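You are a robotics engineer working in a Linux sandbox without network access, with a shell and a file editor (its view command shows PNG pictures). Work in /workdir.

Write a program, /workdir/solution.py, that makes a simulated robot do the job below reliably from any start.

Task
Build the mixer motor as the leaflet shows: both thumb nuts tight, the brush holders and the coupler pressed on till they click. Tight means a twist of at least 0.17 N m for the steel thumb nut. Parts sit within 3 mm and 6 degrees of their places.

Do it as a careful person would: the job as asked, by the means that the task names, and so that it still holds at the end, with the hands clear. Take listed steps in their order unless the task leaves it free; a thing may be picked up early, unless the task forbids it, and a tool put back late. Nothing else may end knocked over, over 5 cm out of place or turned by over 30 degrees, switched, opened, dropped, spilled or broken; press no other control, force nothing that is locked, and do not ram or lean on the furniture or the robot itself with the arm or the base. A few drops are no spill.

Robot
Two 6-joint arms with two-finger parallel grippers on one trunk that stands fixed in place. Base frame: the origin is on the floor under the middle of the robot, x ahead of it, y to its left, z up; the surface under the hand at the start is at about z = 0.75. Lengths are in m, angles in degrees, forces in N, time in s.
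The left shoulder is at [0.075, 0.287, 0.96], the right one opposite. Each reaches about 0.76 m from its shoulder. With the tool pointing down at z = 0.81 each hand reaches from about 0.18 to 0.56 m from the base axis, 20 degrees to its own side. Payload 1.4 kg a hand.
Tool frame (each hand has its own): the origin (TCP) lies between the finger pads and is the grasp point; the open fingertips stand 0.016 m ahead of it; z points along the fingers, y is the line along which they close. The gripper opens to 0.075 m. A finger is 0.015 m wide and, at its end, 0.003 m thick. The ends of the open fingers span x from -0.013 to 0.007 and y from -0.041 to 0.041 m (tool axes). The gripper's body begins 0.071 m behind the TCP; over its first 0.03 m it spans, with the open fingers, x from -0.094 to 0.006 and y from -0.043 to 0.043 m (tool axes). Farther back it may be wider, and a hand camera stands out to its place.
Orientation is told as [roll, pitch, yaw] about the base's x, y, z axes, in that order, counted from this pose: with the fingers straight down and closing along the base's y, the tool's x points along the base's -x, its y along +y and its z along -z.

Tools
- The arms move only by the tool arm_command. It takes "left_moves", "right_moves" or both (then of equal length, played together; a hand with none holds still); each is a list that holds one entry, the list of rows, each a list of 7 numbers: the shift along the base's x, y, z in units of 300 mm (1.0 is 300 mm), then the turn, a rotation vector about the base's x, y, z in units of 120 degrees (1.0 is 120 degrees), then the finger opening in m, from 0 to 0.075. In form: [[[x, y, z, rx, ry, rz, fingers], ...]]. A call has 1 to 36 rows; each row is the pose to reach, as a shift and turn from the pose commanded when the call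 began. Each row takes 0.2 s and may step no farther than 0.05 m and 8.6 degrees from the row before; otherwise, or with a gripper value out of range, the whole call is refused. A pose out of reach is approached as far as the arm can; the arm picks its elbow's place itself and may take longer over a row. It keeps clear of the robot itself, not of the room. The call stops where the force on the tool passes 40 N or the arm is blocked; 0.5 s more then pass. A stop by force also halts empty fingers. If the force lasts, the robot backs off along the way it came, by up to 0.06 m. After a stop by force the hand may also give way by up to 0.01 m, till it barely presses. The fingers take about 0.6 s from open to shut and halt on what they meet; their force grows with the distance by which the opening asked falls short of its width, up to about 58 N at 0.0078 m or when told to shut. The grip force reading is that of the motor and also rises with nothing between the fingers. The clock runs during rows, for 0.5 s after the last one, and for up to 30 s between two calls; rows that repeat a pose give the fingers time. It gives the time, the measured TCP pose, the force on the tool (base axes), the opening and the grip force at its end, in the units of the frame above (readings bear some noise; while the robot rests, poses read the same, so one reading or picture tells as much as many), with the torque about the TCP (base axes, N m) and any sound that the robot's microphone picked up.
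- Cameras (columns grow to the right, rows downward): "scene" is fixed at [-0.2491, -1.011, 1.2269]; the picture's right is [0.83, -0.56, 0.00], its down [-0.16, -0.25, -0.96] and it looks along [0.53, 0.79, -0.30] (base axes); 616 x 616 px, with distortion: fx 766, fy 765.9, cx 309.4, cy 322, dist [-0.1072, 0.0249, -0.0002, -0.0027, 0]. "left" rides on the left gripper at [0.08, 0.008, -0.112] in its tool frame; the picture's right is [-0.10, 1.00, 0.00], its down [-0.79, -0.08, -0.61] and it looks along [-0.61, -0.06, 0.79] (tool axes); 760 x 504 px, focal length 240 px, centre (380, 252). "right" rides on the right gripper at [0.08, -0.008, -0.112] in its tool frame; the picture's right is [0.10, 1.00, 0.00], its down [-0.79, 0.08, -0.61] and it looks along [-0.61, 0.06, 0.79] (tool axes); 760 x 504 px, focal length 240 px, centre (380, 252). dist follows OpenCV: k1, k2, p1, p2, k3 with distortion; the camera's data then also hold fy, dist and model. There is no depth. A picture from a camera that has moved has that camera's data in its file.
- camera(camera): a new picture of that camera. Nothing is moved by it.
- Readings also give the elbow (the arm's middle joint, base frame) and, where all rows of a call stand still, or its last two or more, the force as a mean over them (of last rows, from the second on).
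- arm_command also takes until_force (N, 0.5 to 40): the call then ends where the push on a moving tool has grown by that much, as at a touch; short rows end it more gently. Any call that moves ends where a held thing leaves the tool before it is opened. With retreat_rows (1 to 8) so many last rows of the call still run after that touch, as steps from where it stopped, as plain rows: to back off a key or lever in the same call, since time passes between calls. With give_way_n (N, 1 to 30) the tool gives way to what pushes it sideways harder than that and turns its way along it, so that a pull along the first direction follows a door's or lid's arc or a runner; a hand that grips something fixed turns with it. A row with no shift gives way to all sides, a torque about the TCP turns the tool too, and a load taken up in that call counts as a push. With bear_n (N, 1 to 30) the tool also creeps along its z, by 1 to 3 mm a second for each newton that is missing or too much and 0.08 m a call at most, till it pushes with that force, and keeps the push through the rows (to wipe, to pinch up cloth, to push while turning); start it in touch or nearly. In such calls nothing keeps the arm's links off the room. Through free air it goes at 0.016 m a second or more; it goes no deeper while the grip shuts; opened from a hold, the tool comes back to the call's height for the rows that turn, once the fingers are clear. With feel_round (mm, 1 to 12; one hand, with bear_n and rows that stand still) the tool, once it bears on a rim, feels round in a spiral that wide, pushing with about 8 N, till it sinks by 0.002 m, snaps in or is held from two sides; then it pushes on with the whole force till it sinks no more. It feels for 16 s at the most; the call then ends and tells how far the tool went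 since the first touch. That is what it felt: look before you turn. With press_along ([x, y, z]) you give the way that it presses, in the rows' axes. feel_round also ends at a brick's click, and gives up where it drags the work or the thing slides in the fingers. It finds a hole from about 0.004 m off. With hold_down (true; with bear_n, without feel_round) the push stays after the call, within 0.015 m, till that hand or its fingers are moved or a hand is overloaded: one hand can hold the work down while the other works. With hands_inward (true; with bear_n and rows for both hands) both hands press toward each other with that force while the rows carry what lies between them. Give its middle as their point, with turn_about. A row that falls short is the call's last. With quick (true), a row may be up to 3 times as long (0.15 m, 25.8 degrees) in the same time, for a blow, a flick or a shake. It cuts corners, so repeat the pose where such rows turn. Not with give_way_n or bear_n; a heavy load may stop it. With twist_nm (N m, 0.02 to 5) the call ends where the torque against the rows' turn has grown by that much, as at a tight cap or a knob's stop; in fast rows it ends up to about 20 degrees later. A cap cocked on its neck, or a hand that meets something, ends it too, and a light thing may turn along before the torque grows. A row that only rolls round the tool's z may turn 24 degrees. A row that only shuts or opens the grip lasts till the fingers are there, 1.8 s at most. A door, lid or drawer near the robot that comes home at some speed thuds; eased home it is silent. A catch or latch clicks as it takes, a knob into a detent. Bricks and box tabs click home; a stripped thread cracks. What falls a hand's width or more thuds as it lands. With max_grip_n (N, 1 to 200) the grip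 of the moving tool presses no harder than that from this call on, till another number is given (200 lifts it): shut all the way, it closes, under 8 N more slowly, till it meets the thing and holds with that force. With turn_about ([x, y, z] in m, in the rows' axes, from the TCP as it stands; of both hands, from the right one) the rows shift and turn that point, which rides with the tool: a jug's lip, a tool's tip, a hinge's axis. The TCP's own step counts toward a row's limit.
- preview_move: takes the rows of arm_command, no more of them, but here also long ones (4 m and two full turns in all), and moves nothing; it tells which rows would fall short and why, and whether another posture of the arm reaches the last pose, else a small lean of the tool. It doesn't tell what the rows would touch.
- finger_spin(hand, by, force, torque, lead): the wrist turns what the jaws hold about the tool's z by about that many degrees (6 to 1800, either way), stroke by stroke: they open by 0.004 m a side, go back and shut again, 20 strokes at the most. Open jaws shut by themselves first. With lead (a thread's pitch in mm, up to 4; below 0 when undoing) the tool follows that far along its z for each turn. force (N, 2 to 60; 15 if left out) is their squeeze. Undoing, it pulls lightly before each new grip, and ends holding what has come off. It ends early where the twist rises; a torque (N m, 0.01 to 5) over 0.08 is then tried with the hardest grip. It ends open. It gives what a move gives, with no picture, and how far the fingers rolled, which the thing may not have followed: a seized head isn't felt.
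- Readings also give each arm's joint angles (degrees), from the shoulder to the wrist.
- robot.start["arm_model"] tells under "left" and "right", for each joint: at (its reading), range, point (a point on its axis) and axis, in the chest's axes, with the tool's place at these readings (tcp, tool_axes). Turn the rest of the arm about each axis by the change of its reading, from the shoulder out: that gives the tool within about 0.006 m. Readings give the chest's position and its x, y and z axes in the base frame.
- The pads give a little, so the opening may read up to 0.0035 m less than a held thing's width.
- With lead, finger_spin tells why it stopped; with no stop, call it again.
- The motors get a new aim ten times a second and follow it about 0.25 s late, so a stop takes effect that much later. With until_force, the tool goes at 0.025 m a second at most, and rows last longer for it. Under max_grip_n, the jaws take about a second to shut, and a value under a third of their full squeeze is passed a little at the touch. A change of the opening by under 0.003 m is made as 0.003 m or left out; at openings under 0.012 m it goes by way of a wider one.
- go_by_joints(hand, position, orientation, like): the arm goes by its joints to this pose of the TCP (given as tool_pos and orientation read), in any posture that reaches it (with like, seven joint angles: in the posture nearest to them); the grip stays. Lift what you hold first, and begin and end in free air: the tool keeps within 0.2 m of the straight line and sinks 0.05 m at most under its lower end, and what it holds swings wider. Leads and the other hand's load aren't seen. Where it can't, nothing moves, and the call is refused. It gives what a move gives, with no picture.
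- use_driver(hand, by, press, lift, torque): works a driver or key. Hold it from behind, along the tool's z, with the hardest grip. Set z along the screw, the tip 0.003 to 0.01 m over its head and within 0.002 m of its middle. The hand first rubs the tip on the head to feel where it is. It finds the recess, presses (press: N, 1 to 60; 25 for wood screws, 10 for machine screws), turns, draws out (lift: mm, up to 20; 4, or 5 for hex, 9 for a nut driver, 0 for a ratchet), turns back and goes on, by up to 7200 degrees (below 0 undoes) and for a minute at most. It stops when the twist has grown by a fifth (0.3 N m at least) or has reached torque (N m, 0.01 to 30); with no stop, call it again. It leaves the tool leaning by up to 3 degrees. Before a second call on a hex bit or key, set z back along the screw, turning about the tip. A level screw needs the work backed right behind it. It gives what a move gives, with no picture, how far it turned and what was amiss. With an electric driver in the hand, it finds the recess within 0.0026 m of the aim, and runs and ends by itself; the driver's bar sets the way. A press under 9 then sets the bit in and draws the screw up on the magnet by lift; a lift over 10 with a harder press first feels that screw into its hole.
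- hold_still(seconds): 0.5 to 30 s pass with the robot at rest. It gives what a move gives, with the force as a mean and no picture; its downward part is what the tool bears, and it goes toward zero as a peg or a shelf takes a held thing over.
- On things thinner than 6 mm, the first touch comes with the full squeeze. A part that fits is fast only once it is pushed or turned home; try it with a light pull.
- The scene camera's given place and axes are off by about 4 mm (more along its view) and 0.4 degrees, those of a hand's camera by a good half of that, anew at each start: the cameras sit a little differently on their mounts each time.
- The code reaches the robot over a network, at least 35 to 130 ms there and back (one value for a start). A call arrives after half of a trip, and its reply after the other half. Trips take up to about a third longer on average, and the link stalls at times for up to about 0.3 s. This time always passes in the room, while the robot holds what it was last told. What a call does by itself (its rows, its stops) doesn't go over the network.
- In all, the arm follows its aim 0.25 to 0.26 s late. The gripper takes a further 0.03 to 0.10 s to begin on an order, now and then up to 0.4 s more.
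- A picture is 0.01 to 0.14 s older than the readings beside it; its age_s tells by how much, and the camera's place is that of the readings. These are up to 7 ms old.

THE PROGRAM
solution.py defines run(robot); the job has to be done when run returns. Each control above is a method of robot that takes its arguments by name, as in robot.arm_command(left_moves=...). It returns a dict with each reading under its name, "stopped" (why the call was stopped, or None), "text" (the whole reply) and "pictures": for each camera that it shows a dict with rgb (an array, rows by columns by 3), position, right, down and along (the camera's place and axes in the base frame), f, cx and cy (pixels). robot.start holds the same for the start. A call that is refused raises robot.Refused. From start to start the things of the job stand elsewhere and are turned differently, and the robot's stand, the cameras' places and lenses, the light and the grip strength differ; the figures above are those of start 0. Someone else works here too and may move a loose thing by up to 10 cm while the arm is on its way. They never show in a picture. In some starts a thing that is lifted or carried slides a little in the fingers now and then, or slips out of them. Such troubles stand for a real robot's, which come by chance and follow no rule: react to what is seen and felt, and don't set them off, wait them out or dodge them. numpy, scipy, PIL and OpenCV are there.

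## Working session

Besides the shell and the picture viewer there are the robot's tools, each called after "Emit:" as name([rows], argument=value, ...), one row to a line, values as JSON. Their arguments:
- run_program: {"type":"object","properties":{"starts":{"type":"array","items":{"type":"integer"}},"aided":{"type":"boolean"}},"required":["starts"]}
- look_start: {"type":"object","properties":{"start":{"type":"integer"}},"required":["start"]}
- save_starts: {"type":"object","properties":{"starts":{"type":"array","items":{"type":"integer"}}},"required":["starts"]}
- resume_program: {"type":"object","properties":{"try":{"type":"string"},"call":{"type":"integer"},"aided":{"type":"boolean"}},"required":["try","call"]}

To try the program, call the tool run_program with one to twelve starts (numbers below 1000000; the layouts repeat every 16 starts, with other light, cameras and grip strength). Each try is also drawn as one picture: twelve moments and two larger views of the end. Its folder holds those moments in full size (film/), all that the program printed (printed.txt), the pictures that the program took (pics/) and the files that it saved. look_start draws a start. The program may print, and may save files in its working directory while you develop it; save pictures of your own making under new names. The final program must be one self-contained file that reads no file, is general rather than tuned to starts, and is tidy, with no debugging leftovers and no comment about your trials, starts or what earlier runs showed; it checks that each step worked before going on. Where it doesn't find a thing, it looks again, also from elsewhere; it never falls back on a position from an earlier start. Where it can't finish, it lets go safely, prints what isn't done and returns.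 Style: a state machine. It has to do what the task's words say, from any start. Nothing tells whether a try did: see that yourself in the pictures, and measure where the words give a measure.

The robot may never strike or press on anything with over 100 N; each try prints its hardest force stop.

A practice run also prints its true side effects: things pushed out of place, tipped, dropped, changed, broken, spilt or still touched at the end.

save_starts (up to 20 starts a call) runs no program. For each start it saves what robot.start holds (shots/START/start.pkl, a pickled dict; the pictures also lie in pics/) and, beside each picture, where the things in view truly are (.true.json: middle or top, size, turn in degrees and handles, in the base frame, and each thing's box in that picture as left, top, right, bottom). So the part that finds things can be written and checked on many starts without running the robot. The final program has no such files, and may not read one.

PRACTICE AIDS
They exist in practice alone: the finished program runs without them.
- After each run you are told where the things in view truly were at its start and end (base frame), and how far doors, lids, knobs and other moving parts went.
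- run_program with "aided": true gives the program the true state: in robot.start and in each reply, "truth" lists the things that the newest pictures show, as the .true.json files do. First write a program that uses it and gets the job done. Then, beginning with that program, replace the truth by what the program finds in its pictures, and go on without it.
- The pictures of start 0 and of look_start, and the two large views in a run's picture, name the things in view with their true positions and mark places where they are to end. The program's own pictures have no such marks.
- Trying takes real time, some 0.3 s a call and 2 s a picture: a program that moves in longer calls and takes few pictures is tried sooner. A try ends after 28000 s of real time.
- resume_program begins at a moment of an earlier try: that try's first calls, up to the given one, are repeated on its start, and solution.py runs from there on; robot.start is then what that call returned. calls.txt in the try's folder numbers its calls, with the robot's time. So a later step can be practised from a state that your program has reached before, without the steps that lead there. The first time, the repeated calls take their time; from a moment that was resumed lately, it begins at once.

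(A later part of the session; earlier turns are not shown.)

```bash
cd /workdir; cat src/m_job.py
```

```text
# ---------------------------------------------------------------- the job

IN_HAND = np.array([0.7, 0.4, 0.9, 0.3, 1.5, 0.3])      # how far a held part may have shifted, in the tool's axes
ON_MOTOR = np.array([0.7, 0.7, 3, 1.5, 1.5, 3])
SLIDES = steps_grid(either_way(7.5, 1.5), [0], either_way(10.5, 1.5), [0], either_way(24, 4), [0])
SEEK_RADII = (2.0, 2.5, 3.0, 3.5, 2.5, 4.0, 3.0, 4.5)   # mm, one for each try at a hole
PUSHES = (9, 15, 21, 27, 33)                            # N
TIGHT = 0.31            # N m as read, well over 0.17 N m and the wrist's own friction
PATIENCE = 12           # setbacks at one step before giving up


class State(Enum):
    SURVEY = auto()
    FIND = auto()
    PLAN = auto()
    HAUL = auto()
    PICK = auto()
    BRING = auto()
    SET_DOWN = auto()
    INSERT = auto()
    TIGHTEN = auto()
    RELEASE = auto()
    CHECK = auto()
    REGRIP = auto()
    RECOVER = auto()
    FINISH = auto()
    END = auto()


class Job:
    """The state machine: each state is a method that returns the next state."""

    def __init__(self, robot):
        self.robot = robot
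        self.calibrations = {name: Calibration(name) for name in SIDES}
        self.hands = {name: Hand(robot, name, self.calibrations) for name in SIDES}
        self.hand = self.hands["left"]      # the one that is not parked
        self.world = self.hauling = self.move = None
        self.goal = None                    # the tool pose that the hand is making for
        self.spin = self.stroke = None      # how the part is turned on its seat; for a nut, the angles of a stroke
        self.offset = None                  # how far from its seat the part was seen
        self.placed = False                 # the part is on the motor, but not yet seen to be home
        self.fastened = False               # it has clicked, or is tight
        self.doubt = None                   # a place where things may not be as they are thought to be
        self.stages = [list(stage) for stage in STAGES]
        self.setbacks = self.plans = self.hauls = 0
        self.state = State.SURVEY

    @property
    def step(self):
        return self.move.target.step

    def advance(self):
        try:
            self.state = getattr(self, self.state.name.lower())()
        except (Setback, self.robot.Refused) as trouble:
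            print(f"Setback in {self.state.name}: {trouble}")
            self.setbacks += 1
            self.state = State.RECOVER if self.setbacks <= PATIENCE else State.FINISH

    # ------------------------------------------------------------ getting about

    def travel(self, goal):
        hand, arm = self.hand, self.hand.calibration
        bulk = Bulk(max(hand.width, hand.opening), hand.load)
        hand.follow(route(arm, hand.joints, arm.joints_for(goal), self.world.cloud(), bulk))

    def use(self, name):
        if self.hand.name != name:
            self.travel(parking(self.hand.name))
        self.hand = self.hands[name]
        return self.hand

    def top_near(self, place):
        """The height of the highest thing round a place."""
        cloud = np.vstack([thing.skin for thing in self.world.everything()])
        return cloud[length(cloud[:, :2] - place[:2]) < 0.07, 2].max(initial=BENCH + 0.03)

    def back_off(self):
        """Straight up, till the hand and its load are over what stands around."""
        hand = self.hand
        rise = self.top_near(hand.tool[:3, 3]) + 0.015 - BENCH - Bulk(hand.width, hand.load).height(hand.tool)
        if rise > 0:
            hand.send(straight(hand.command, hand.aim(shifted(hand.tool, rise * UP)), 0.012))

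    # ------------------------------------------------------------ looking

    def look_round(self, place=None):
        """Views of a place from several sides, or of the whole bench. A hand that holds a part takes them all."""
        load = self.hand.load
        hands, height = [self.hand.name] if load else list(SIDES), 0.9 + 0.003 * self.setbacks
        hang = max(load.skin[:, 2].max() - 0.016, 0) if load else 0
        if place is None:
            viewpoints = [(name, lifted(name, survey_pose(name, *spot, height + 0.02), height + hang))
                          for name in hands for spot in SURVEY]
        else:
            viewpoints = close_ups(hands, place, max(height, self.top_near(place) + 0.035) + hang)
        views = []
        for name, T in viewpoints:
            if Bulk(self.hands[name].width, load).clearance(T[None], self.world.cloud())[0] > 0.015:
                self.use(name)
                self.travel(T)
                views.append(self.hand.look())
        return views

    def see_load(self, view):
        """Corrects how the part sits in the fingers, also after it has slid."""
        hand, others, axes = self.hand, self.world.everything(), view.tool[:3, :3]
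        if not hand.grips:
            raise Setback(f"the {hand.load.kind.name} has left the fingers")
        held = Thing(hand.load.kind, view.tool @ hand.load.pose)
        seen = sightings(held, [view], others)
        match = refine(held, seen, IN_HAND, expected=view.tool @ hand.gripped, axes=axes)
        if seen:
            slid = Thing(held.kind, best_of(view.tool @ nudged(np.eye(4), SLIDES) @ hand.load.pose, seen))
            slid_match = refine(slid, sightings(slid, [view], others), IN_HAND, axes=axes)
            if slid_match > match + 0.3:
                held, match, hand.gripped = slid, slid_match, inverse(view.tool) @ slid.pose
        hand.load.pose = inverse(view.tool) @ held.pose
        return match

    def see_motor(self, view):
        motor = self.world.motor
        match = see_again(motor, view, self.world.things + ([self.hand.held] if self.hand.load else []), (4, 16))
        if not match:
            self.doubt = motor.middle
            raise Setback("the motor is not where it was")
        return match

    def see_work(self):
        view = self.hand.look()
        self.see_load(view)
        self.see_motor(view)

    def see_placed(self, views):
        """Looks for the part on its way down to the seat. Tells how well it shows there."""
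        step, motor, others = self.step, self.world.motor, self.world.everything()
        seat = motor.pose @ step.pose() @ self.spin
        rises = np.arange(-1, step.gates[0] - step.seat[2] + 2)
        part = Thing(step.kind, seat)
        seen = sightings(part, views, others)
        if not seen:
            return 0.0
        part.pose = best_of(shifted(seat, rises[:, None] * MM * UP), seen)
        match = refine(part, sightings(part, views, others), ON_MOTOR)
        self.offset = gap(seat, part.pose)[:3] @ motor.pose[:3, :3]
        return match * (0.4 + 0.6 * colour_fit(part, views, others))

    # ------------------------------------------------------------ finding and planning

    def survey(self):
        for hand in self.hands.values():
            if hand.read[2, 3] < 0.95:
                hand.glide(shifted(hand.tool, (0.96 - hand.read[2, 3]) * UP), 0.03)
            hand.opening = 0.03
            hand.follow([joints_for(hand.name, parking(hand.name))])
        views = []
        for name, hand in self.hands.items():
            for spot in SURVEY:
                hand.follow([joints_for(name, survey_pose(name, *spot, 0.93 + 0.003 * self.setbacks))], 0.045)
                views.append(hand.look())
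            hand.follow([joints_for(name, parking(name))])
        spots, equations = calibrate_by_spots(views, self.calibrations)
        things = search([kind for kind in KINDS for _ in range(kind.count)], views, [])
        if not any(thing.kind is FRAME for thing in things):
            raise Setback("the frame is not in sight")
        calibrate_by_things(views, self.calibrations, things, equations)
        self.world = World(things, spots, self.calibrations)
        return State.FIND if self.world.missing() else State.PLAN

    def find(self):
        """Looks round the doubtful place, then over the whole bench if something is still missing."""
        world, busy = self.world, self.placed or self.hand.load
        in_work = [self.move.source.thing.kind] if busy else []
        views = [] if self.doubt is None else self.look_round(self.doubt)
        if views:
            world.update(views, bounds(self.doubt[None], 0.15), in_work)
        self.doubt = None
        if set(world.missing(in_work)) - {BOARD} or self.setbacks % 4 == 3:
            views = self.look_round()
            if views:
                world.update(views, WORK_AREA, in_work)
        return State.CHECK if self.placed else State.PLAN

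    def plan(self):
        self.plans, self.goal = self.plans + 1, None
        if not self.stages or self.plans > 2 * PATIENCE:
            return State.FINISH
        world, steps = self.world, self.stages[0]
        if self.hand.load:
            wanted = self.hand.load.kind is steps[0].kind and not self.hauling
            source = self.move.source.keep(self.move.choice)
            self.move = wanted and plan_toward(steps, source, world) or self.plan_letting_go()
            return State.BRING
        parts = [thing for thing in world.things if thing.kind is steps[0].kind]
        if not parts:
            raise Setback(f"no {steps[0].kind.name} is in sight")
        self.hauling = plan_haul(world) if not world.fitted and self.hauls < 3 else None
        if self.hauling and not self.hauling.clearing:
            return State.HAUL
        move = self.hauling.clearing if self.hauling else plan_step(steps, parts, world)
        if not move and world.drop_guard(parts[0]):
            return State.PLAN
        self.move = move or first_of(plan_room(steps, part, world) for part in parts)
        if not self.move:
            self.doubt = parts[0].middle
            raise Setback(f"no grasp brings the {steps[0].kind.name} to its place")
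        return State.PICK

    def plan_letting_go(self):
        """A carry of the held part to a free place, else back to where it was taken."""
        source = self.move.source.keep(self.move.choice)
        return plan_aside(source, self.world) or replace(self.move, target=source)

    # ------------------------------------------------------------ work on the bench

    def haul(self):
        """Slides the frame over the bench by one of its sockets."""
        hauling, motor, hand = self.hauling, self.world.motor, self.use(self.hauling.hand)
        on_frame, width = inverse(motor.pose) @ hauling.tool, PINCHES[FRAME][0].width * MM
        self.hauls, self.goal = self.hauls + 1, hauling.tool
        self.travel(lifted(hand.name, hauling.tool, BENCH + 0.135))
        self.see_motor(hand.look())
        hand.set_fingers(width + 2 * RELEASE_GAP)
        self.travel(shifted(motor.pose @ on_frame, 0.025 * UP))
        self.see_motor(hand.look())
        hand.arrive(shifted(motor.pose @ on_frame, 0.012 * UP), 1.5 * MM)
        hand.arrive(motor.pose @ on_frame)
        hand.grip(width)
        try:
            hand.drag(shifted(motor.pose @ on_frame, hauling.shift))
        finally:
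            motor.pose = Thing(FRAME, hand.tool @ inverse(on_frame)).settled
            hand.set_fingers(width + 2 * RELEASE_GAP)
        hand.glide(shifted(hand.tool, 0.03 * UP))
        self.see_motor(hand.look())
        self.back_off()
        return State.PLAN

    def pick(self):
        hand, source, things = self.use(self.move.hand), self.move.source, self.world.things
        thing, self.goal = source.thing, source.tool_for(self.move.choice, hand.tool)
        on_thing, self.doubt = inverse(thing.pose) @ self.goal, thing.middle
        self.travel(shifted(self.goal, source.rise * UP))
        if not see_again(thing, hand.look(), self.world.everything(thing), (3, 8)):
            things.remove(thing)
            raise Setback(f"the {thing.kind.name} is not where it was")
        self.take(thing.pose @ on_thing, source.rise, source.finger_gap)
        things.remove(thing)
        self.doubt, self.fastened = None, False
        hand.glide(shifted(thing.pose @ on_thing, source.rise * UP))
        return State.BRING

    def take(self, tool, rise, finger_gap):
        """Comes down on the part and grips it. A hold that is too high or too low is taken anew."""
        hand, grasp = self.hand, self.move.grasp
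        opening = hand.opening = min(grasp.width + 2 * finger_gap, WIDEST)
        hand.arrive(shifted(tool, (rise - 0.008) * UP), 2 * MM, 2)
        hand.glide(shifted(tool, 0.004 * UP), 0.01)
        for attempt in range(3):
            if attempt:
                hand.set_fingers(opening)
            hand.arrive(tool)
            hand.grip(grasp.width)
            if abs(gap(hand.tool, tool)[2]) < grasp.pinch.slack * MM:
                break
        miss = gap(np.eye(4), inverse(hand.tool) @ tool) * [1, 0, 1, 0, 1, 0]       # the pads set the rest right
        hand.gripped = nudged(np.eye(4), miss) @ inverse(grasp.tool)
        hand.load = Thing(self.move.source.thing.kind, hand.gripped)

    def bring(self):
        """Carries the part to over its seat, or over a place on the bench."""
        hand, move, step, motor = self.hand, self.move, self.step, self.world.motor
        self.goal = move.target.tool_for(move.choice, hand.tool)
        place = self.goal @ inverse(move.grasp.tool)
        if not step:
            self.travel(shifted(place @ inverse(hand.load.pose), move.target.rise * UP))
            return State.SET_DOWN
        self.spin = pose((inverse(motor.pose) @ place)[:3, :3])
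        if step.kind is NUT:
            self.stroke = longest_stroke(hand.calibration, motor.pose @ step.pose(), move.grasp, move.target.cloud)
            self.spin = pose(about("z", self.stroke[0]))
        self.travel(self.tool_at(step.top))
        return State.INSERT

    def set_down(self):
        hand, target, grasp = self.hand, self.move.target, self.move.grasp
        self.see_load(hand.look())
        tool = self.goal @ inverse(grasp.tool) @ inverse(hand.load.pose)
        for height in (target.rise - 0.012, 0.012, 0.004, 0.0, -0.0015):
            hand.glide(shifted(tool, height * UP))
        thing = replace(target.thing, pose=target.thing.settled)
        hand.load, self.doubt = None, thing.middle
        hand.set_fingers(grasp.width + 2 * target.finger_gap)
        hand.glide(shifted(tool, target.rise * UP))
        self.goal = None
        if not see_again(thing, hand.look(), self.world.everything(), (4, 9)):
            raise Setback(f"the {thing.kind.name} is not where it was put")
        self.world.things.append(thing)
        self.doubt = None
        return State.PLAN

    # ------------------------------------------------------------ work on the motor

    def tool_at(self, height):
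        """The tool's pose with the held part at this height over its seat's place."""
        return self.world.motor.pose @ self.step.pose(height) @ self.spin @ inverse(self.hand.load.pose)

    def height(self):
        return (inverse(self.world.motor.pose) @ self.hand.held.pose)[2, 3] / MM

    def off_axis(self):
        """The shift that would bring the held part over its seat."""
        return gap(self.hand.tool, self.tool_at(self.height()))[:3] * [1, 1, 0]

    def insert(self):
        hand, step = self.hand, self.step
        self.see_work()
        for gate in step.gates:
            self.pass_gate(gate)
        if step.kind is NUT:
            return State.TIGHTEN
        for radius in () if step.kind in CLICKING else (0, 2, 3):
            if self.height() > step.bottom + 1 + radius / 2:
                hand.work_to(self.tool_at(step.bottom - 2 - 2 * radius), radius * MM, 5 * MM, 1 + 2 * radius)
                self.see_work()
        return State.RELEASE

    def is_past(self, gate, attempt):
        """Whether the part has found its way at a gate. The more tries have failed, the less its height is trusted."""
        depth, bite = gate - self.height(), self.step.bite if gate == self.step.gates[-1] else 4
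        return depth > 4 or depth > bite - 0.4 * attempt and length(self.off_axis()) < 1.6 * MM

    def pass_gate(self, gate):
        """Lowers the part in small circles till it finds its way; each try allows for the drift of the last."""
        hand, step, drift = self.hand, self.step, np.zeros(3)
        for attempt, radius in enumerate(SEEK_RADII):
            if attempt or not self.is_past(gate, 0):
                if self.height() > step.gates[0] + 8:
                    hand.arrive(self.tool_at(gate + 7), 1.5 * MM)
                else:
                    hand.work_to(self.tool_at(gate + 5), pace=5 * MM)
                self.see_work()
                hand.work_to(shifted(self.tool_at(max(gate - 8, step.bottom - 4)), drift), radius * MM, linger=5)
                self.see_work()
            drift = np.clip(drift + 0.7 * self.off_axis(), -5 * MM, 5 * MM)
            if self.is_past(gate, attempt) and (step.kind not in CLICKING or self.press()):
                return
        raise Setback(f"the {step.kind.name} does not go in")

    def press(self):
        """Pushes ever harder on the held part. Tells whether it went home."""
        hand, seat, clicks = self.hand, self.step.seat[2], self.hand.clicks
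        hand.work_to(self.tool_at(seat - 6), 2 * MM, 2 * MM, 2)
        for force in PUSHES:
            if hand.clicks == clicks:
                hand.push(self.tool_at(seat), hand.load.pose[:3, 3], force)
        hand.work_to(self.tool_at(self.height() - 3), pace=6 * MM)
        self.placed = self.fastened = hand.clicks > clicks
        self.see_work()
        self.placed = self.fastened = hand.clicks > clicks or self.height() < seat + 1
        return self.fastened

    def tighten(self):
        """Spins the nut down stroke by stroke; once the twist has risen, goes on in steps and reads it."""
        hand, yaws, width = self.hand, self.stroke, self.move.grasp.width
        tools = round_stud(self.world.motor.pose @ self.step.pose(), yaws, self.move.grasp)
        rise, press = (self.height() - self.step.seat[2]) * MM, 4 * MM * (yaws[1:] > yaws[-3])
        self.placed, snug = True, False

        def wind(poses, rises=0.0, **options):
            return hand.send(shifted(hand.as_read(poses), np.multiply.outer(rises + hand.lag[2], UP)), **options)

        for _ in np.arange(0, 4000, yaws[0] - yaws[-1]):
            if snug:
                twists = [0]
                for tool in tools[1:12]:
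                    if np.mean(twists[-2:]) <= TIGHT:
                        wind(np.array([tool] * 4))
                        twists.append(hand.twist)
                self.fastened = np.mean(twists[-2:]) > TIGHT or np.mean(twists[-4:]) > 0.85 * TIGHT      # or the pads slip
                if self.fastened:
                    return State.RELEASE
                snug = np.mean(twists[-4:]) > 0.5 * TIGHT
            else:
                snug = not wind(tools[1:], rise - press, twist_nm=0.2)
            rise = 0
            hand.set_fingers(width + 2 * RELEASE_GAP)
            wind(tools[np.argmin(length(gap(hand.tool, tools)[:, 3:]))::-1])
            hand.lag[2] = np.clip(hand.lag[2] + 0.5 * gap(hand.tool, tools[0])[2], -8 * MM, 8 * MM)
            hand.grip(width)
        raise Setback("the nut does not tighten")

    def release(self):
        hand = self.hand
        hand.load, self.placed = None, True
        hand.set_fingers(self.move.grasp.width + 2 * self.step.finger_gap)
        hand.glide(shifted(hand.tool, min(self.move.target.rise, 0.05) * UP))
        view = hand.look()
        self.see_motor(view)
        seen = self.see_placed([view]) > FOUND
        return self.tick_off() if self.is_home(seen) else State.CHECK

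    def check(self):
        """Looks at the part from several sides."""
        world = self.world
        views = self.look_round(world.motor.middle)
        relocate(world.motor, views, world.things, 3)
        seen = self.see_placed(views) > FOUND
        if self.is_home(seen):
            return self.tick_off()
        if not seen:
            self.placed, self.doubt = False, world.motor.middle
            raise Setback(f"the {self.step.kind.name} is not on the motor")
        self.setbacks += 1
        return State.REGRIP if self.setbacks <= PATIENCE else State.FINISH

    def is_home(self, seen):
        if self.step.kind in CLICKING:
            return self.fastened
        return seen and self.offset[2] < 3.2 * MM and (self.fastened or self.step.kind is not NUT)

    def tick_off(self):
        self.world.add_fitted(Thing(self.step.kind, self.step.pose()))
        self.world.shunned.clear()
        self.stages[0].remove(self.step)
        self.stages = [stage for stage in self.stages if stage]
        self.setbacks, self.plans, self.placed = 0, 0, False
        return State.PLAN

    def regrip(self):
        """Takes hold again of a part that is on the motor, but not home."""
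        hand, step, motor = self.use(self.move.hand), self.step, self.world.motor
        on_motor = shifted(step.pose() @ self.spin, self.offset) @ self.move.grasp.tool
        rise = max((step.top - step.seat[2]) * MM - self.offset[2], 0.02)
        self.travel(shifted(motor.pose @ on_motor, rise * UP))
        self.see_motor(hand.look())
        self.take(motor.pose @ on_motor, rise, step.finger_gap)
        self.placed, self.fastened = step.kind is NUT, False
        return State.INSERT

    # ------------------------------------------------------------ after a setback, and at the end

    def recover(self):
        hand = self.hand
        if self.world is None:
            return State.SURVEY
        if hand.load and self.placed:
            return State.RELEASE
        if hand.load and not hand.grips:
            over_seat = self.step and self.spin is not None and length(self.off_axis()) < 0.015
            self.placed, self.doubt = bool(over_seat), None if over_seat else hand.held.middle
            hand.load = None
        elif self.goal is not None:
            self.world.shunned.append(self.goal)
        self.goal = None
        self.back_off()
        return State.FIND

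    def let_go(self):
        if self.hand.load and self.placed:
            self.release()
        elif self.hand.load and self.hand.grips:
            self.back_off()
            self.move = self.plan_letting_go()
            self.bring()
            self.set_down()

    def park(self):
        self.back_off()
        self.travel(parking(self.hand.name))

    def finish(self):
        for action in (self.let_go, self.park) if self.world else ():
            try:
                action()
            except (Setback, self.robot.Refused) as trouble:
                print(f"Setback in FINISH: {trouble}")
        left = [step.kind.name for stage in self.stages for step in stage]
        print("Not done: " + ", ".join(left) if left else "The motor is built.")
        return State.END


def run(robot):
    job = Job(robot)
    while job.state is not State.END:
        job.advance()
```

```bash
cd /workdir; cat src/i_hand.py src/j_world.py
```

```text
# ---------------------------------------------------------------- moving a hand

ROW_UNITS = np.r_[np.full(3, 0.3), np.full(3, np.radians(120))]
ROW_TURN = np.radians(7)
MAX_ROWS = 36
MOTOR_STIFFNESS = np.array([78, 78, 78, 10, 10, 10])        # N m per radian
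MOTOR_TURNS = np.eye(6)                                     # a motor that tilts its link tilts those beyond it too
MOTOR_TURNS[1, 2] = MOTOR_TURNS[1, 3] = MOTOR_TURNS[2, 3] = 1


class Setback(Exception):
    """Something did not go as meant; the job goes on from a fresh look."""


def rows_needed(step, pace):
    return np.maximum(length(step[..., :3]) / pace, length(step[..., 3:]) / ROW_TURN)


def straight(start, end, pace):
    """Poses, one a row, on the straight line to end."""
    step = gap(start, end)
    count = int(rows_needed(step, pace) * 0.999) + 1
    return nudged(start, step * np.arange(1, count + 1)[:, None] / count)


def swing(hand, start, end, pace):
    """Joint angles, one set a row, on the way between two postures; the ends are eased."""
    way = np.linspace(start, end, 41)
    tools = chain(hand, way)[0]
    effort = np.r_[0, np.cumsum(rows_needed(gap(tools[:-1], tools[1:]), pace) + 1e-6)]
    marks = np.linspace(0, effort[-1], int(effort[-1] + 0.5) + 2)[1:]
    marks = np.insert(marks, -1, marks[-1] - marks[0] / 4)
    return start + np.interp(marks, effort, np.linspace(0, 1, 41))[:, None] * (end - start)


class Hand:
    """One arm: what it reads, what it was told, and what it holds."""

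    def __init__(self, robot, name, calibrations):
        self.robot, self.name, self.calibrations = robot, name, calibrations
        self.clicks = 0
        self.note(robot.start)
        self.command, self.opening = self.read, min(self.width, WIDEST)
        self.lag = np.zeros(6)      # the command leads the reading by this step
        self.load = None            # the held thing, with its pose in the tool's axes
        self.gripped = None         # that pose when it was gripped or last slid

    def note(self, reply):
        turned = Rotation.from_euler("xyz", reply[f"{self.name}_orientation"], degrees=True)
        self.read = pose(turned.as_matrix() @ DOWN, reply[f"{self.name}_tool_pos"])
        self.joints = joints_for(self.name, self.read)
        self.width, self.force = reply[f"{self.name}_width"], np.array(reply[f"{self.name}_wrist_force"])
        self.twist = reply[f"{self.name}_torque"][2]
        self.stopped, self.text = reply.get("stopped"), reply.get("text", "")
        self.listen(reply)

    def listen(self, reply):
        self.clicks += bool(re.search(r"^heard.*(snap|click)", reply.get("text", ""), re.MULTILINE))

    @property
    def calibration(self):
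        return self.calibrations[self.name]

    @property
    def tool(self):
        """Where the tool truly is."""
        return self.calibration.tool_at(self.joints)

    @property
    def held(self):
        return Thing(self.load.kind, self.tool @ self.load.pose)

    @property
    def grips(self):
        """Whether something keeps the fingers from closing as far as they were told."""
        return self.width > self.opening + 3 * MM

    def as_read(self, T):
        return chain(self.name, self.calibration.joints_for(T))[0]

    def look(self):
        reply = self.robot.camera(camera=self.name)
        self.listen(reply)
        return View(reply["pictures"][self.name], self.calibration, self.joints, float(np.clip(self.width, 0, WIDEST)))

    def send(self, commands, **options):
        """Plays commanded poses, one a row, and passes over a few that are out of reach. Tells whether it got through."""
        skips = 0
        while len(commands):
            commands = np.vstack([straight(a, b, 0.049) for a, b in zip([self.command, *commands], commands)])
            steps = gap(self.command, commands[:MAX_ROWS])
            count = max(1, np.cumprod(length(steps[:, 3:]) < np.radians(120)).sum())
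            rows = np.c_[steps[:count] / ROW_UNITS, np.full(count, self.opening)]
            self.note(self.robot.arm_command(**{f"{self.name}_moves": [rows.tolist()]}, **options))
            short = re.search(r"out of reach.*?row (\d+)", self.text)
            self.command = commands[count - 1]
            if self.stopped or short:
                self.forget_command()
                skips += 1
            if self.stopped or skips > 6:
                return False
            commands = commands[int(short[1]) if short else count:]
        return True

    def forget_command(self):
        """After a stop the robot takes the place it has reached as its command."""
        self.command, self.lag = self.read, np.zeros(6)

    def move_freely(self, commands):
        if not self.send(commands):
            raise Setback(f"the {self.name} hand was stopped: {self.stopped or 'out of reach'}")
        lead = gap(self.read, self.command)
        if length(gap(self.read, commands[-1])[:3]) > 0.03:
            self.forget_command()
            raise Setback(f"the {self.name} hand fell short")
        self.lag = self.lag + 0.4 * (lead - self.lag)

    def follow(self, postures, pace=0.04):
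        """Goes through free air by way of these joint angles."""
        legs = zip([joints_for(self.name, self.command)] + postures, postures)
        self.move_freely(chain(self.name, np.vstack([swing(self.name, a, b, pace) for a, b in legs]))[0])

    def aim(self, T):
        """The command that should bring the tool to T."""
        return nudged(self.as_read(T), self.lag)

    def glide(self, T, pace=0.015):
        self.move_freely(straight(self.command, self.aim(T), pace))

    def arrive(self, T, tolerance=MM, tries=4):
        """Glides to T until friction leaves the tool close enough."""
        for _ in range(tries):
            self.glide(T)
            if np.abs(gap(self.tool, T)[:3]).max() < tolerance:
                break

    def work_to(self, T, radius=0.0, pace=MM, linger=0):
        """Goes slowly toward T against whatever it meets, circling on the way to find a hole."""
        end = self.aim(T)
        way = np.array(list(straight(self.command, end, pace)) + [end] * linger)
        rows = np.arange(len(way))
        phase, size = 1.4 * rows, radius * np.minimum(1, rows[::-1] / 4)
        self.send(shifted(way, size[:, None] * np.c_[np.cos(phase), np.sin(phase), 0 * phase]))

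    def drag(self, T):
        """Pulls what the fingers hold over the bench to T, leading by as much as its friction takes."""
        lead = 0.012 * unit(gap(self.tool, T)[:3] * [1, 1, 0])
        for _ in range(3):
            self.work_to(shifted(T, lead), pace=6 * MM)
            miss = gap(self.tool, T)[:3] * [1, 1, 0]
            if length(miss) < 5 * MM:
                break
            lead += unit(miss) * min(length(miss), 0.012)
        self.work_to(self.tool, pace=6 * MM)

    def push(self, T, point, force):
        """Has the tool, held up at T, push straight down at point (in its axes), by aiming each motor past its place."""
        q = self.calibration.joints_for(T)
        heights = carry(chain(self.name, q + 0.01 * np.vstack([np.zeros(6), MOTOR_TURNS]))[0], point[None])[:, 0, 2]
        torques = -force * (heights[1:] - heights[0]) / np.radians(0.01)
        end = nudged(chain(self.name, q + np.degrees(torques / MOTOR_STIFFNESS) @ MOTOR_TURNS)[0], self.lag)
        return self.send(np.vstack([straight(self.command, end, 3.5 * MM), end[None]]))

    def set_fingers(self, opening):
        self.opening = float(np.clip(opening, 0, WIDEST))
        self.send(self.command[None])

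    def grip(self, width):
        """Squeezes hard on something that should be this wide."""
        before = self.opening
        self.set_fingers(width - 9 * MM)
        if not self.grips or self.width > width + 3 * MM:
            self.set_fingers(before)
            raise Setback(f"the {self.name} hand has no proper hold")


# ---------------------------------------------------------------- the room as the robot knows it

FAR = 0.03      # clearances are measured up to this
WRIST = box_corners(-84, -4, 40, -280, -200)


def robot_cloud():
    """Points on the robot's own shelf, arm bases and mast, with the distance that it keeps from them."""
    shelf = [(x, y, 0.858) for x in spaced(0.08, 0.172, 0.02) for y in spaced(-0.445, 0.445, 0.012)]
    front = [(0.172, y, z) for z in (0.797, 0.812, 0.827, 0.842) for y in spaced(-0.445, 0.445, 0.012)]
    posts = [(*spot, z) for at in ((0.06, 0.3), (0.06, -0.3), (0, 0))
             for spot in ring(0.05, 10, at) for z in spaced(0.86, 1.1, 0.025)]
    return np.array(shelf + front + posts)


def leaning_plane(spots):
    """x = a + b * y + c * height of the leaflet's face, and the spots on it."""
    terms = np.c_[np.ones(len(spots)), spots[:, 1], spots[:, 2] - BENCH]
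    samples = np.random.default_rng(0).integers(len(spots), size=(300, 3))
    planes = (np.linalg.pinv(terms[samples]) @ spots[samples, :1])[..., 0]
    on_plane = np.abs(planes @ terms.T - spots[:, 0]) < 4 * MM
    on_plane = on_plane[np.argmax(on_plane.sum(1) * (np.abs(planes[:, 1]) < 0.6) * (np.abs(planes[:, 2]) < 1))]
    return np.linalg.lstsq(terms[on_plane], spots[on_plane, 0], rcond=None)[0], on_plane


def clutter_clouds(spots, things):
    """Points on whatever else stands on the bench, and on a guard line that carries on the leaflet's foot."""
    skins = np.vstack([thing.skin for thing in things])
    spots = spots[(spots[:, 2] > BENCH + 0.012) & (spots[:, 2] < BENCH + 0.4) & within(spots, np.array([[0.2, -0.8], [0.95, 0.8]]))]
    spots = spots[cKDTree(skins[:, :2]).query(spots[:, :2])[0] > 0.02]
    clouds, guard = [robot_cloud()], np.zeros((0, 3))
    if len(spots) > 40:
        (a, b, c), on_plane = leaning_plane(spots)
        low, high = np.percentile(spots[on_plane, 1], [1, 99]) + [-0.04, 0.04]
        y, z = (grid.ravel() for grid in np.meshgrid(spaced(low, high, 0.012), spaced(0, 0.35, 0.012)))
        clouds.append(np.c_[a + b * y + c * z, y, BENCH + z])
        y, z = (grid.ravel() for grid in np.meshgrid(spaced(-0.6, 0.6, 0.015), spaced(0, 0.11, 0.015)))
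        guard = np.c_[a + b * y + 0.02, y, BENCH + z][(y > high) | (z < 0.03)]
        spots = spots[~on_plane & (spots[:, 0] < a + b * spots[:, 1] + 0.06)]
    backed = cKDTree(spots).query(spots, 3)[0][:, -1] < 0.03
    clouds += [spaced(spot * [1, 1, 0] + BENCH * UP, spot, 0.012) for spot in spots[backed]]
    return np.vstack(clouds), guard


class Bulk:
    """The gripper, with what it holds, as convex pieces in the tool's axes."""

    def __init__(self, opening, load=None):
        pieces = gripper_pieces(opening) + CAMERA + [WRIST] + ([load.skin] if load else [])
        solids = gripper_solids(round(opening / MM))
        solids = solids + [half_spaces(piece) for piece in pieces[len(solids):]]
        self.planes = np.vstack(solids).astype(np.float32)
        self.firsts = np.cumsum([0] + [len(planes) for planes in solids[:-1]])
        self.corners = np.vstack(pieces)
        self.box = self.corners.min(0) - FAR, self.corners.max(0) + FAR

    def clearance(self, tools, cloud):
        """For each tool pose, the distance to the nearest point of the cloud."""
        corners, result = carry(tools, self.corners), np.full(len(tools), FAR)
        cloud = cloud[((cloud > corners.min((0, 1)) - FAR) & (cloud < corners.max((0, 1)) + FAR)).all(1)]
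        for i, T in enumerate(tools):
            local = (cloud - T[:3, 3]) @ T[:3, :3]
            local = local[((local > self.box[0]) & (local < self.box[1])).all(1)].astype(np.float32)
            if len(local):
                outside = np.maximum.reduceat(self.planes[:, :3] @ local.T + self.planes[:, 3:], self.firsts)
                result[i] = min(result[i], outside.min())
        return result

    def height(self, tools, behind=np.inf):
        """How far the lowest corner is above the bench; only those with the tool's z under behind count."""
        return (tools[..., 2, :3] @ self.corners[self.corners[:, 2] < behind].T).min(-1) + tools[..., 2, 3] - BENCH


class World:
    """The loose parts, the motor as far as it is built, and what else is in the way."""

    def __init__(self, things, spots, arms):
        self.arms = arms        # each hand's calibration
        self.shunned = []       # tool poses at which something has gone wrong
        self.things = [thing for thing in things if thing.kind is not FRAME]
        self.motor = next(thing for thing in things if thing.kind is FRAME)
        self.fitted = []        # things with their poses in the frame's axes
        self.clutter, self.guard = clutter_clouds(spots, things)
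        ground = np.vstack([thing.skin[:, :2] for thing in things])
        self.area, self.outline = bounds(ground), half_spaces(ground)

    def inland(self, spots):
        """How far spots lie within the stretch that is surely bench, as things lay on it."""
        return -(spots @ self.outline[:, :2].T + self.outline[:, 2]).max(-1)

    def everything(self, *without):
        return [thing for thing in self.things + [self.motor] if thing not in without]

    def cloud(self, *without):
        return np.vstack([thing.skin for thing in self.everything(*without)] + [self.clutter, self.guard])

    def drop_guard(self, thing):
        """Gives up the guard line near a thing that cannot be had otherwise. Tells whether any of it was there."""
        near = length(self.guard[:, :2] - thing.middle[:2]) < 0.14
        self.guard = self.guard[~near]
        return near.any()

    def add_fitted(self, part):
        self.fitted.append(part)
        shape = Shape(2.5).join(FRAME.shape, np.eye(4))
        for part in self.fitted:
            shape.join(part.kind.shape, part.pose)
        self.motor.kind = Kind("motor", shape, STUD_TOP, period=180)

    def missing(self, in_work=()):
        """The kind of each thing whose place is not known."""
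        known = [thing.kind for thing in self.things + self.fitted] + [FRAME, *in_work]
        return [kind for kind in KINDS for _ in range(kind.count - known.count(kind))]

    def update(self, views, area, in_work):
        """Forgets the things in the area that are not where they were, and looks there for the missing ones."""
        for thing in (thing for thing in self.everything() if within(thing.middle, area)):
            others, before = self.everything(thing), thing.pose
            if len(sightings(thing, views, others)) > 1 and relocate(thing, views, others) < FOUND:
                thing.pose = before
                if thing is self.motor:
                    self.find_motor(views, area)
                else:
                    self.things.remove(thing)
        self.things += search(self.missing(in_work), views, self.everything(), area, any_rest=True)

    def find_motor(self, views, area):
        for frame in search([FRAME], views, [], area):
            yaw = heading(self.motor.pose) + wrap(heading(frame.pose) - heading(self.motor.pose), 180)
            self.motor.pose = FRAME.resting(frame.rest, yaw, frame.middle[:2])

    def free_spots(self, thing, reserved, count=24):
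        """Well-spread places on the bench with the most room for the thing and the fingers."""
        spots = spots_in(self.area, 0.012)
        spots = spots[self.inland(spots) > thing.kind.radius - 0.01]
        room = cKDTree(np.vstack([self.cloud(thing)[:, :2], *reserved])).query(spots)[0]
        room = np.minimum(room - max(thing.kind.radius + 0.006, 0.032), 0.032) - 0.005 * np.abs(spots[:, 1])
        chosen = []
        while len(chosen) < count and room.max() > 0:
            chosen.append(spots[np.argmax(room)])
            room[length(spots - chosen[-1]) < 0.05] = 0
        return chosen


def spots_in(area, step):
    return np.stack(np.meshgrid(*(spaced(a, b, step) for a, b in np.transpose(area))), -1).reshape(-1, 2)


def raised(hand, q, height):
    """A posture near q with the tool at least this high, drawn in as far as the reach demands."""
    T = chain(hand, q)[0]
    inward = -about("z", q[0])[:, 0] * np.arange(0, 0.3, 0.01)[:, None]
    position = T[:3, 3] + max(0, height - T[2, 3]) * UP + inward
    eased = tool_axes(q[0], np.clip(q[3], 5, 35), q[4] / 2) @ about("z", -q[5])
    postures = joints_for(hand, np.stack([pose(R, position) for R in (T[:3, :3], eased)], 1).reshape(-1, 4, 4))
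    detour = np.add.outer(length(inward), [0, 0.04]).ravel()
    return postures[np.argmin(detour + (joint_room(postures) < np.clip(joint_room(q), 2, 4)))]


def route(arm, start, end, cloud, bulk):
    """Postures by which the arm gets from one posture to another with room to spare, going no higher than it must."""
    hand, heights = arm.hand, (0.83, 0.87, 0.91, 0.95, 1.0)
    plans = [[]] + [[raised(hand, start, z), raised(hand, end, z)] for z in heights]
    plans += [[raised(hand, start, a), raised(hand, (start + end) / 2, 1.02), raised(hand, end, b)]
              for a in heights[::2] for b in heights[::2]]
    best = -np.inf, None
    for plan in plans:
        postures = [start] + plan + [end]
        tools = arm.tool_at(np.vstack([start] + [swing(hand, a, b, 0.015) for a, b in zip(postures, postures[1:])]))
        room = np.minimum(bulk.clearance(tools, cloud), bulk.height(tools))
        gone = np.r_[0, np.cumsum(length(np.diff(tools[:, :3, 3], axis=0)))]
        needed = np.minimum(0.024, np.minimum(room[0] + 0.15 * gone, room[-1] + 0.15 * (gone[-1] - gone)))
        best = max(best, ((room - needed).min(), postures[1:]), key=lambda pair: pair[0])
        if best[0] > -2 * MM:
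            break
    if best[0] < -0.016:
        raise Setback(f"the {hand} hand has no free way")
    return best[1]
```

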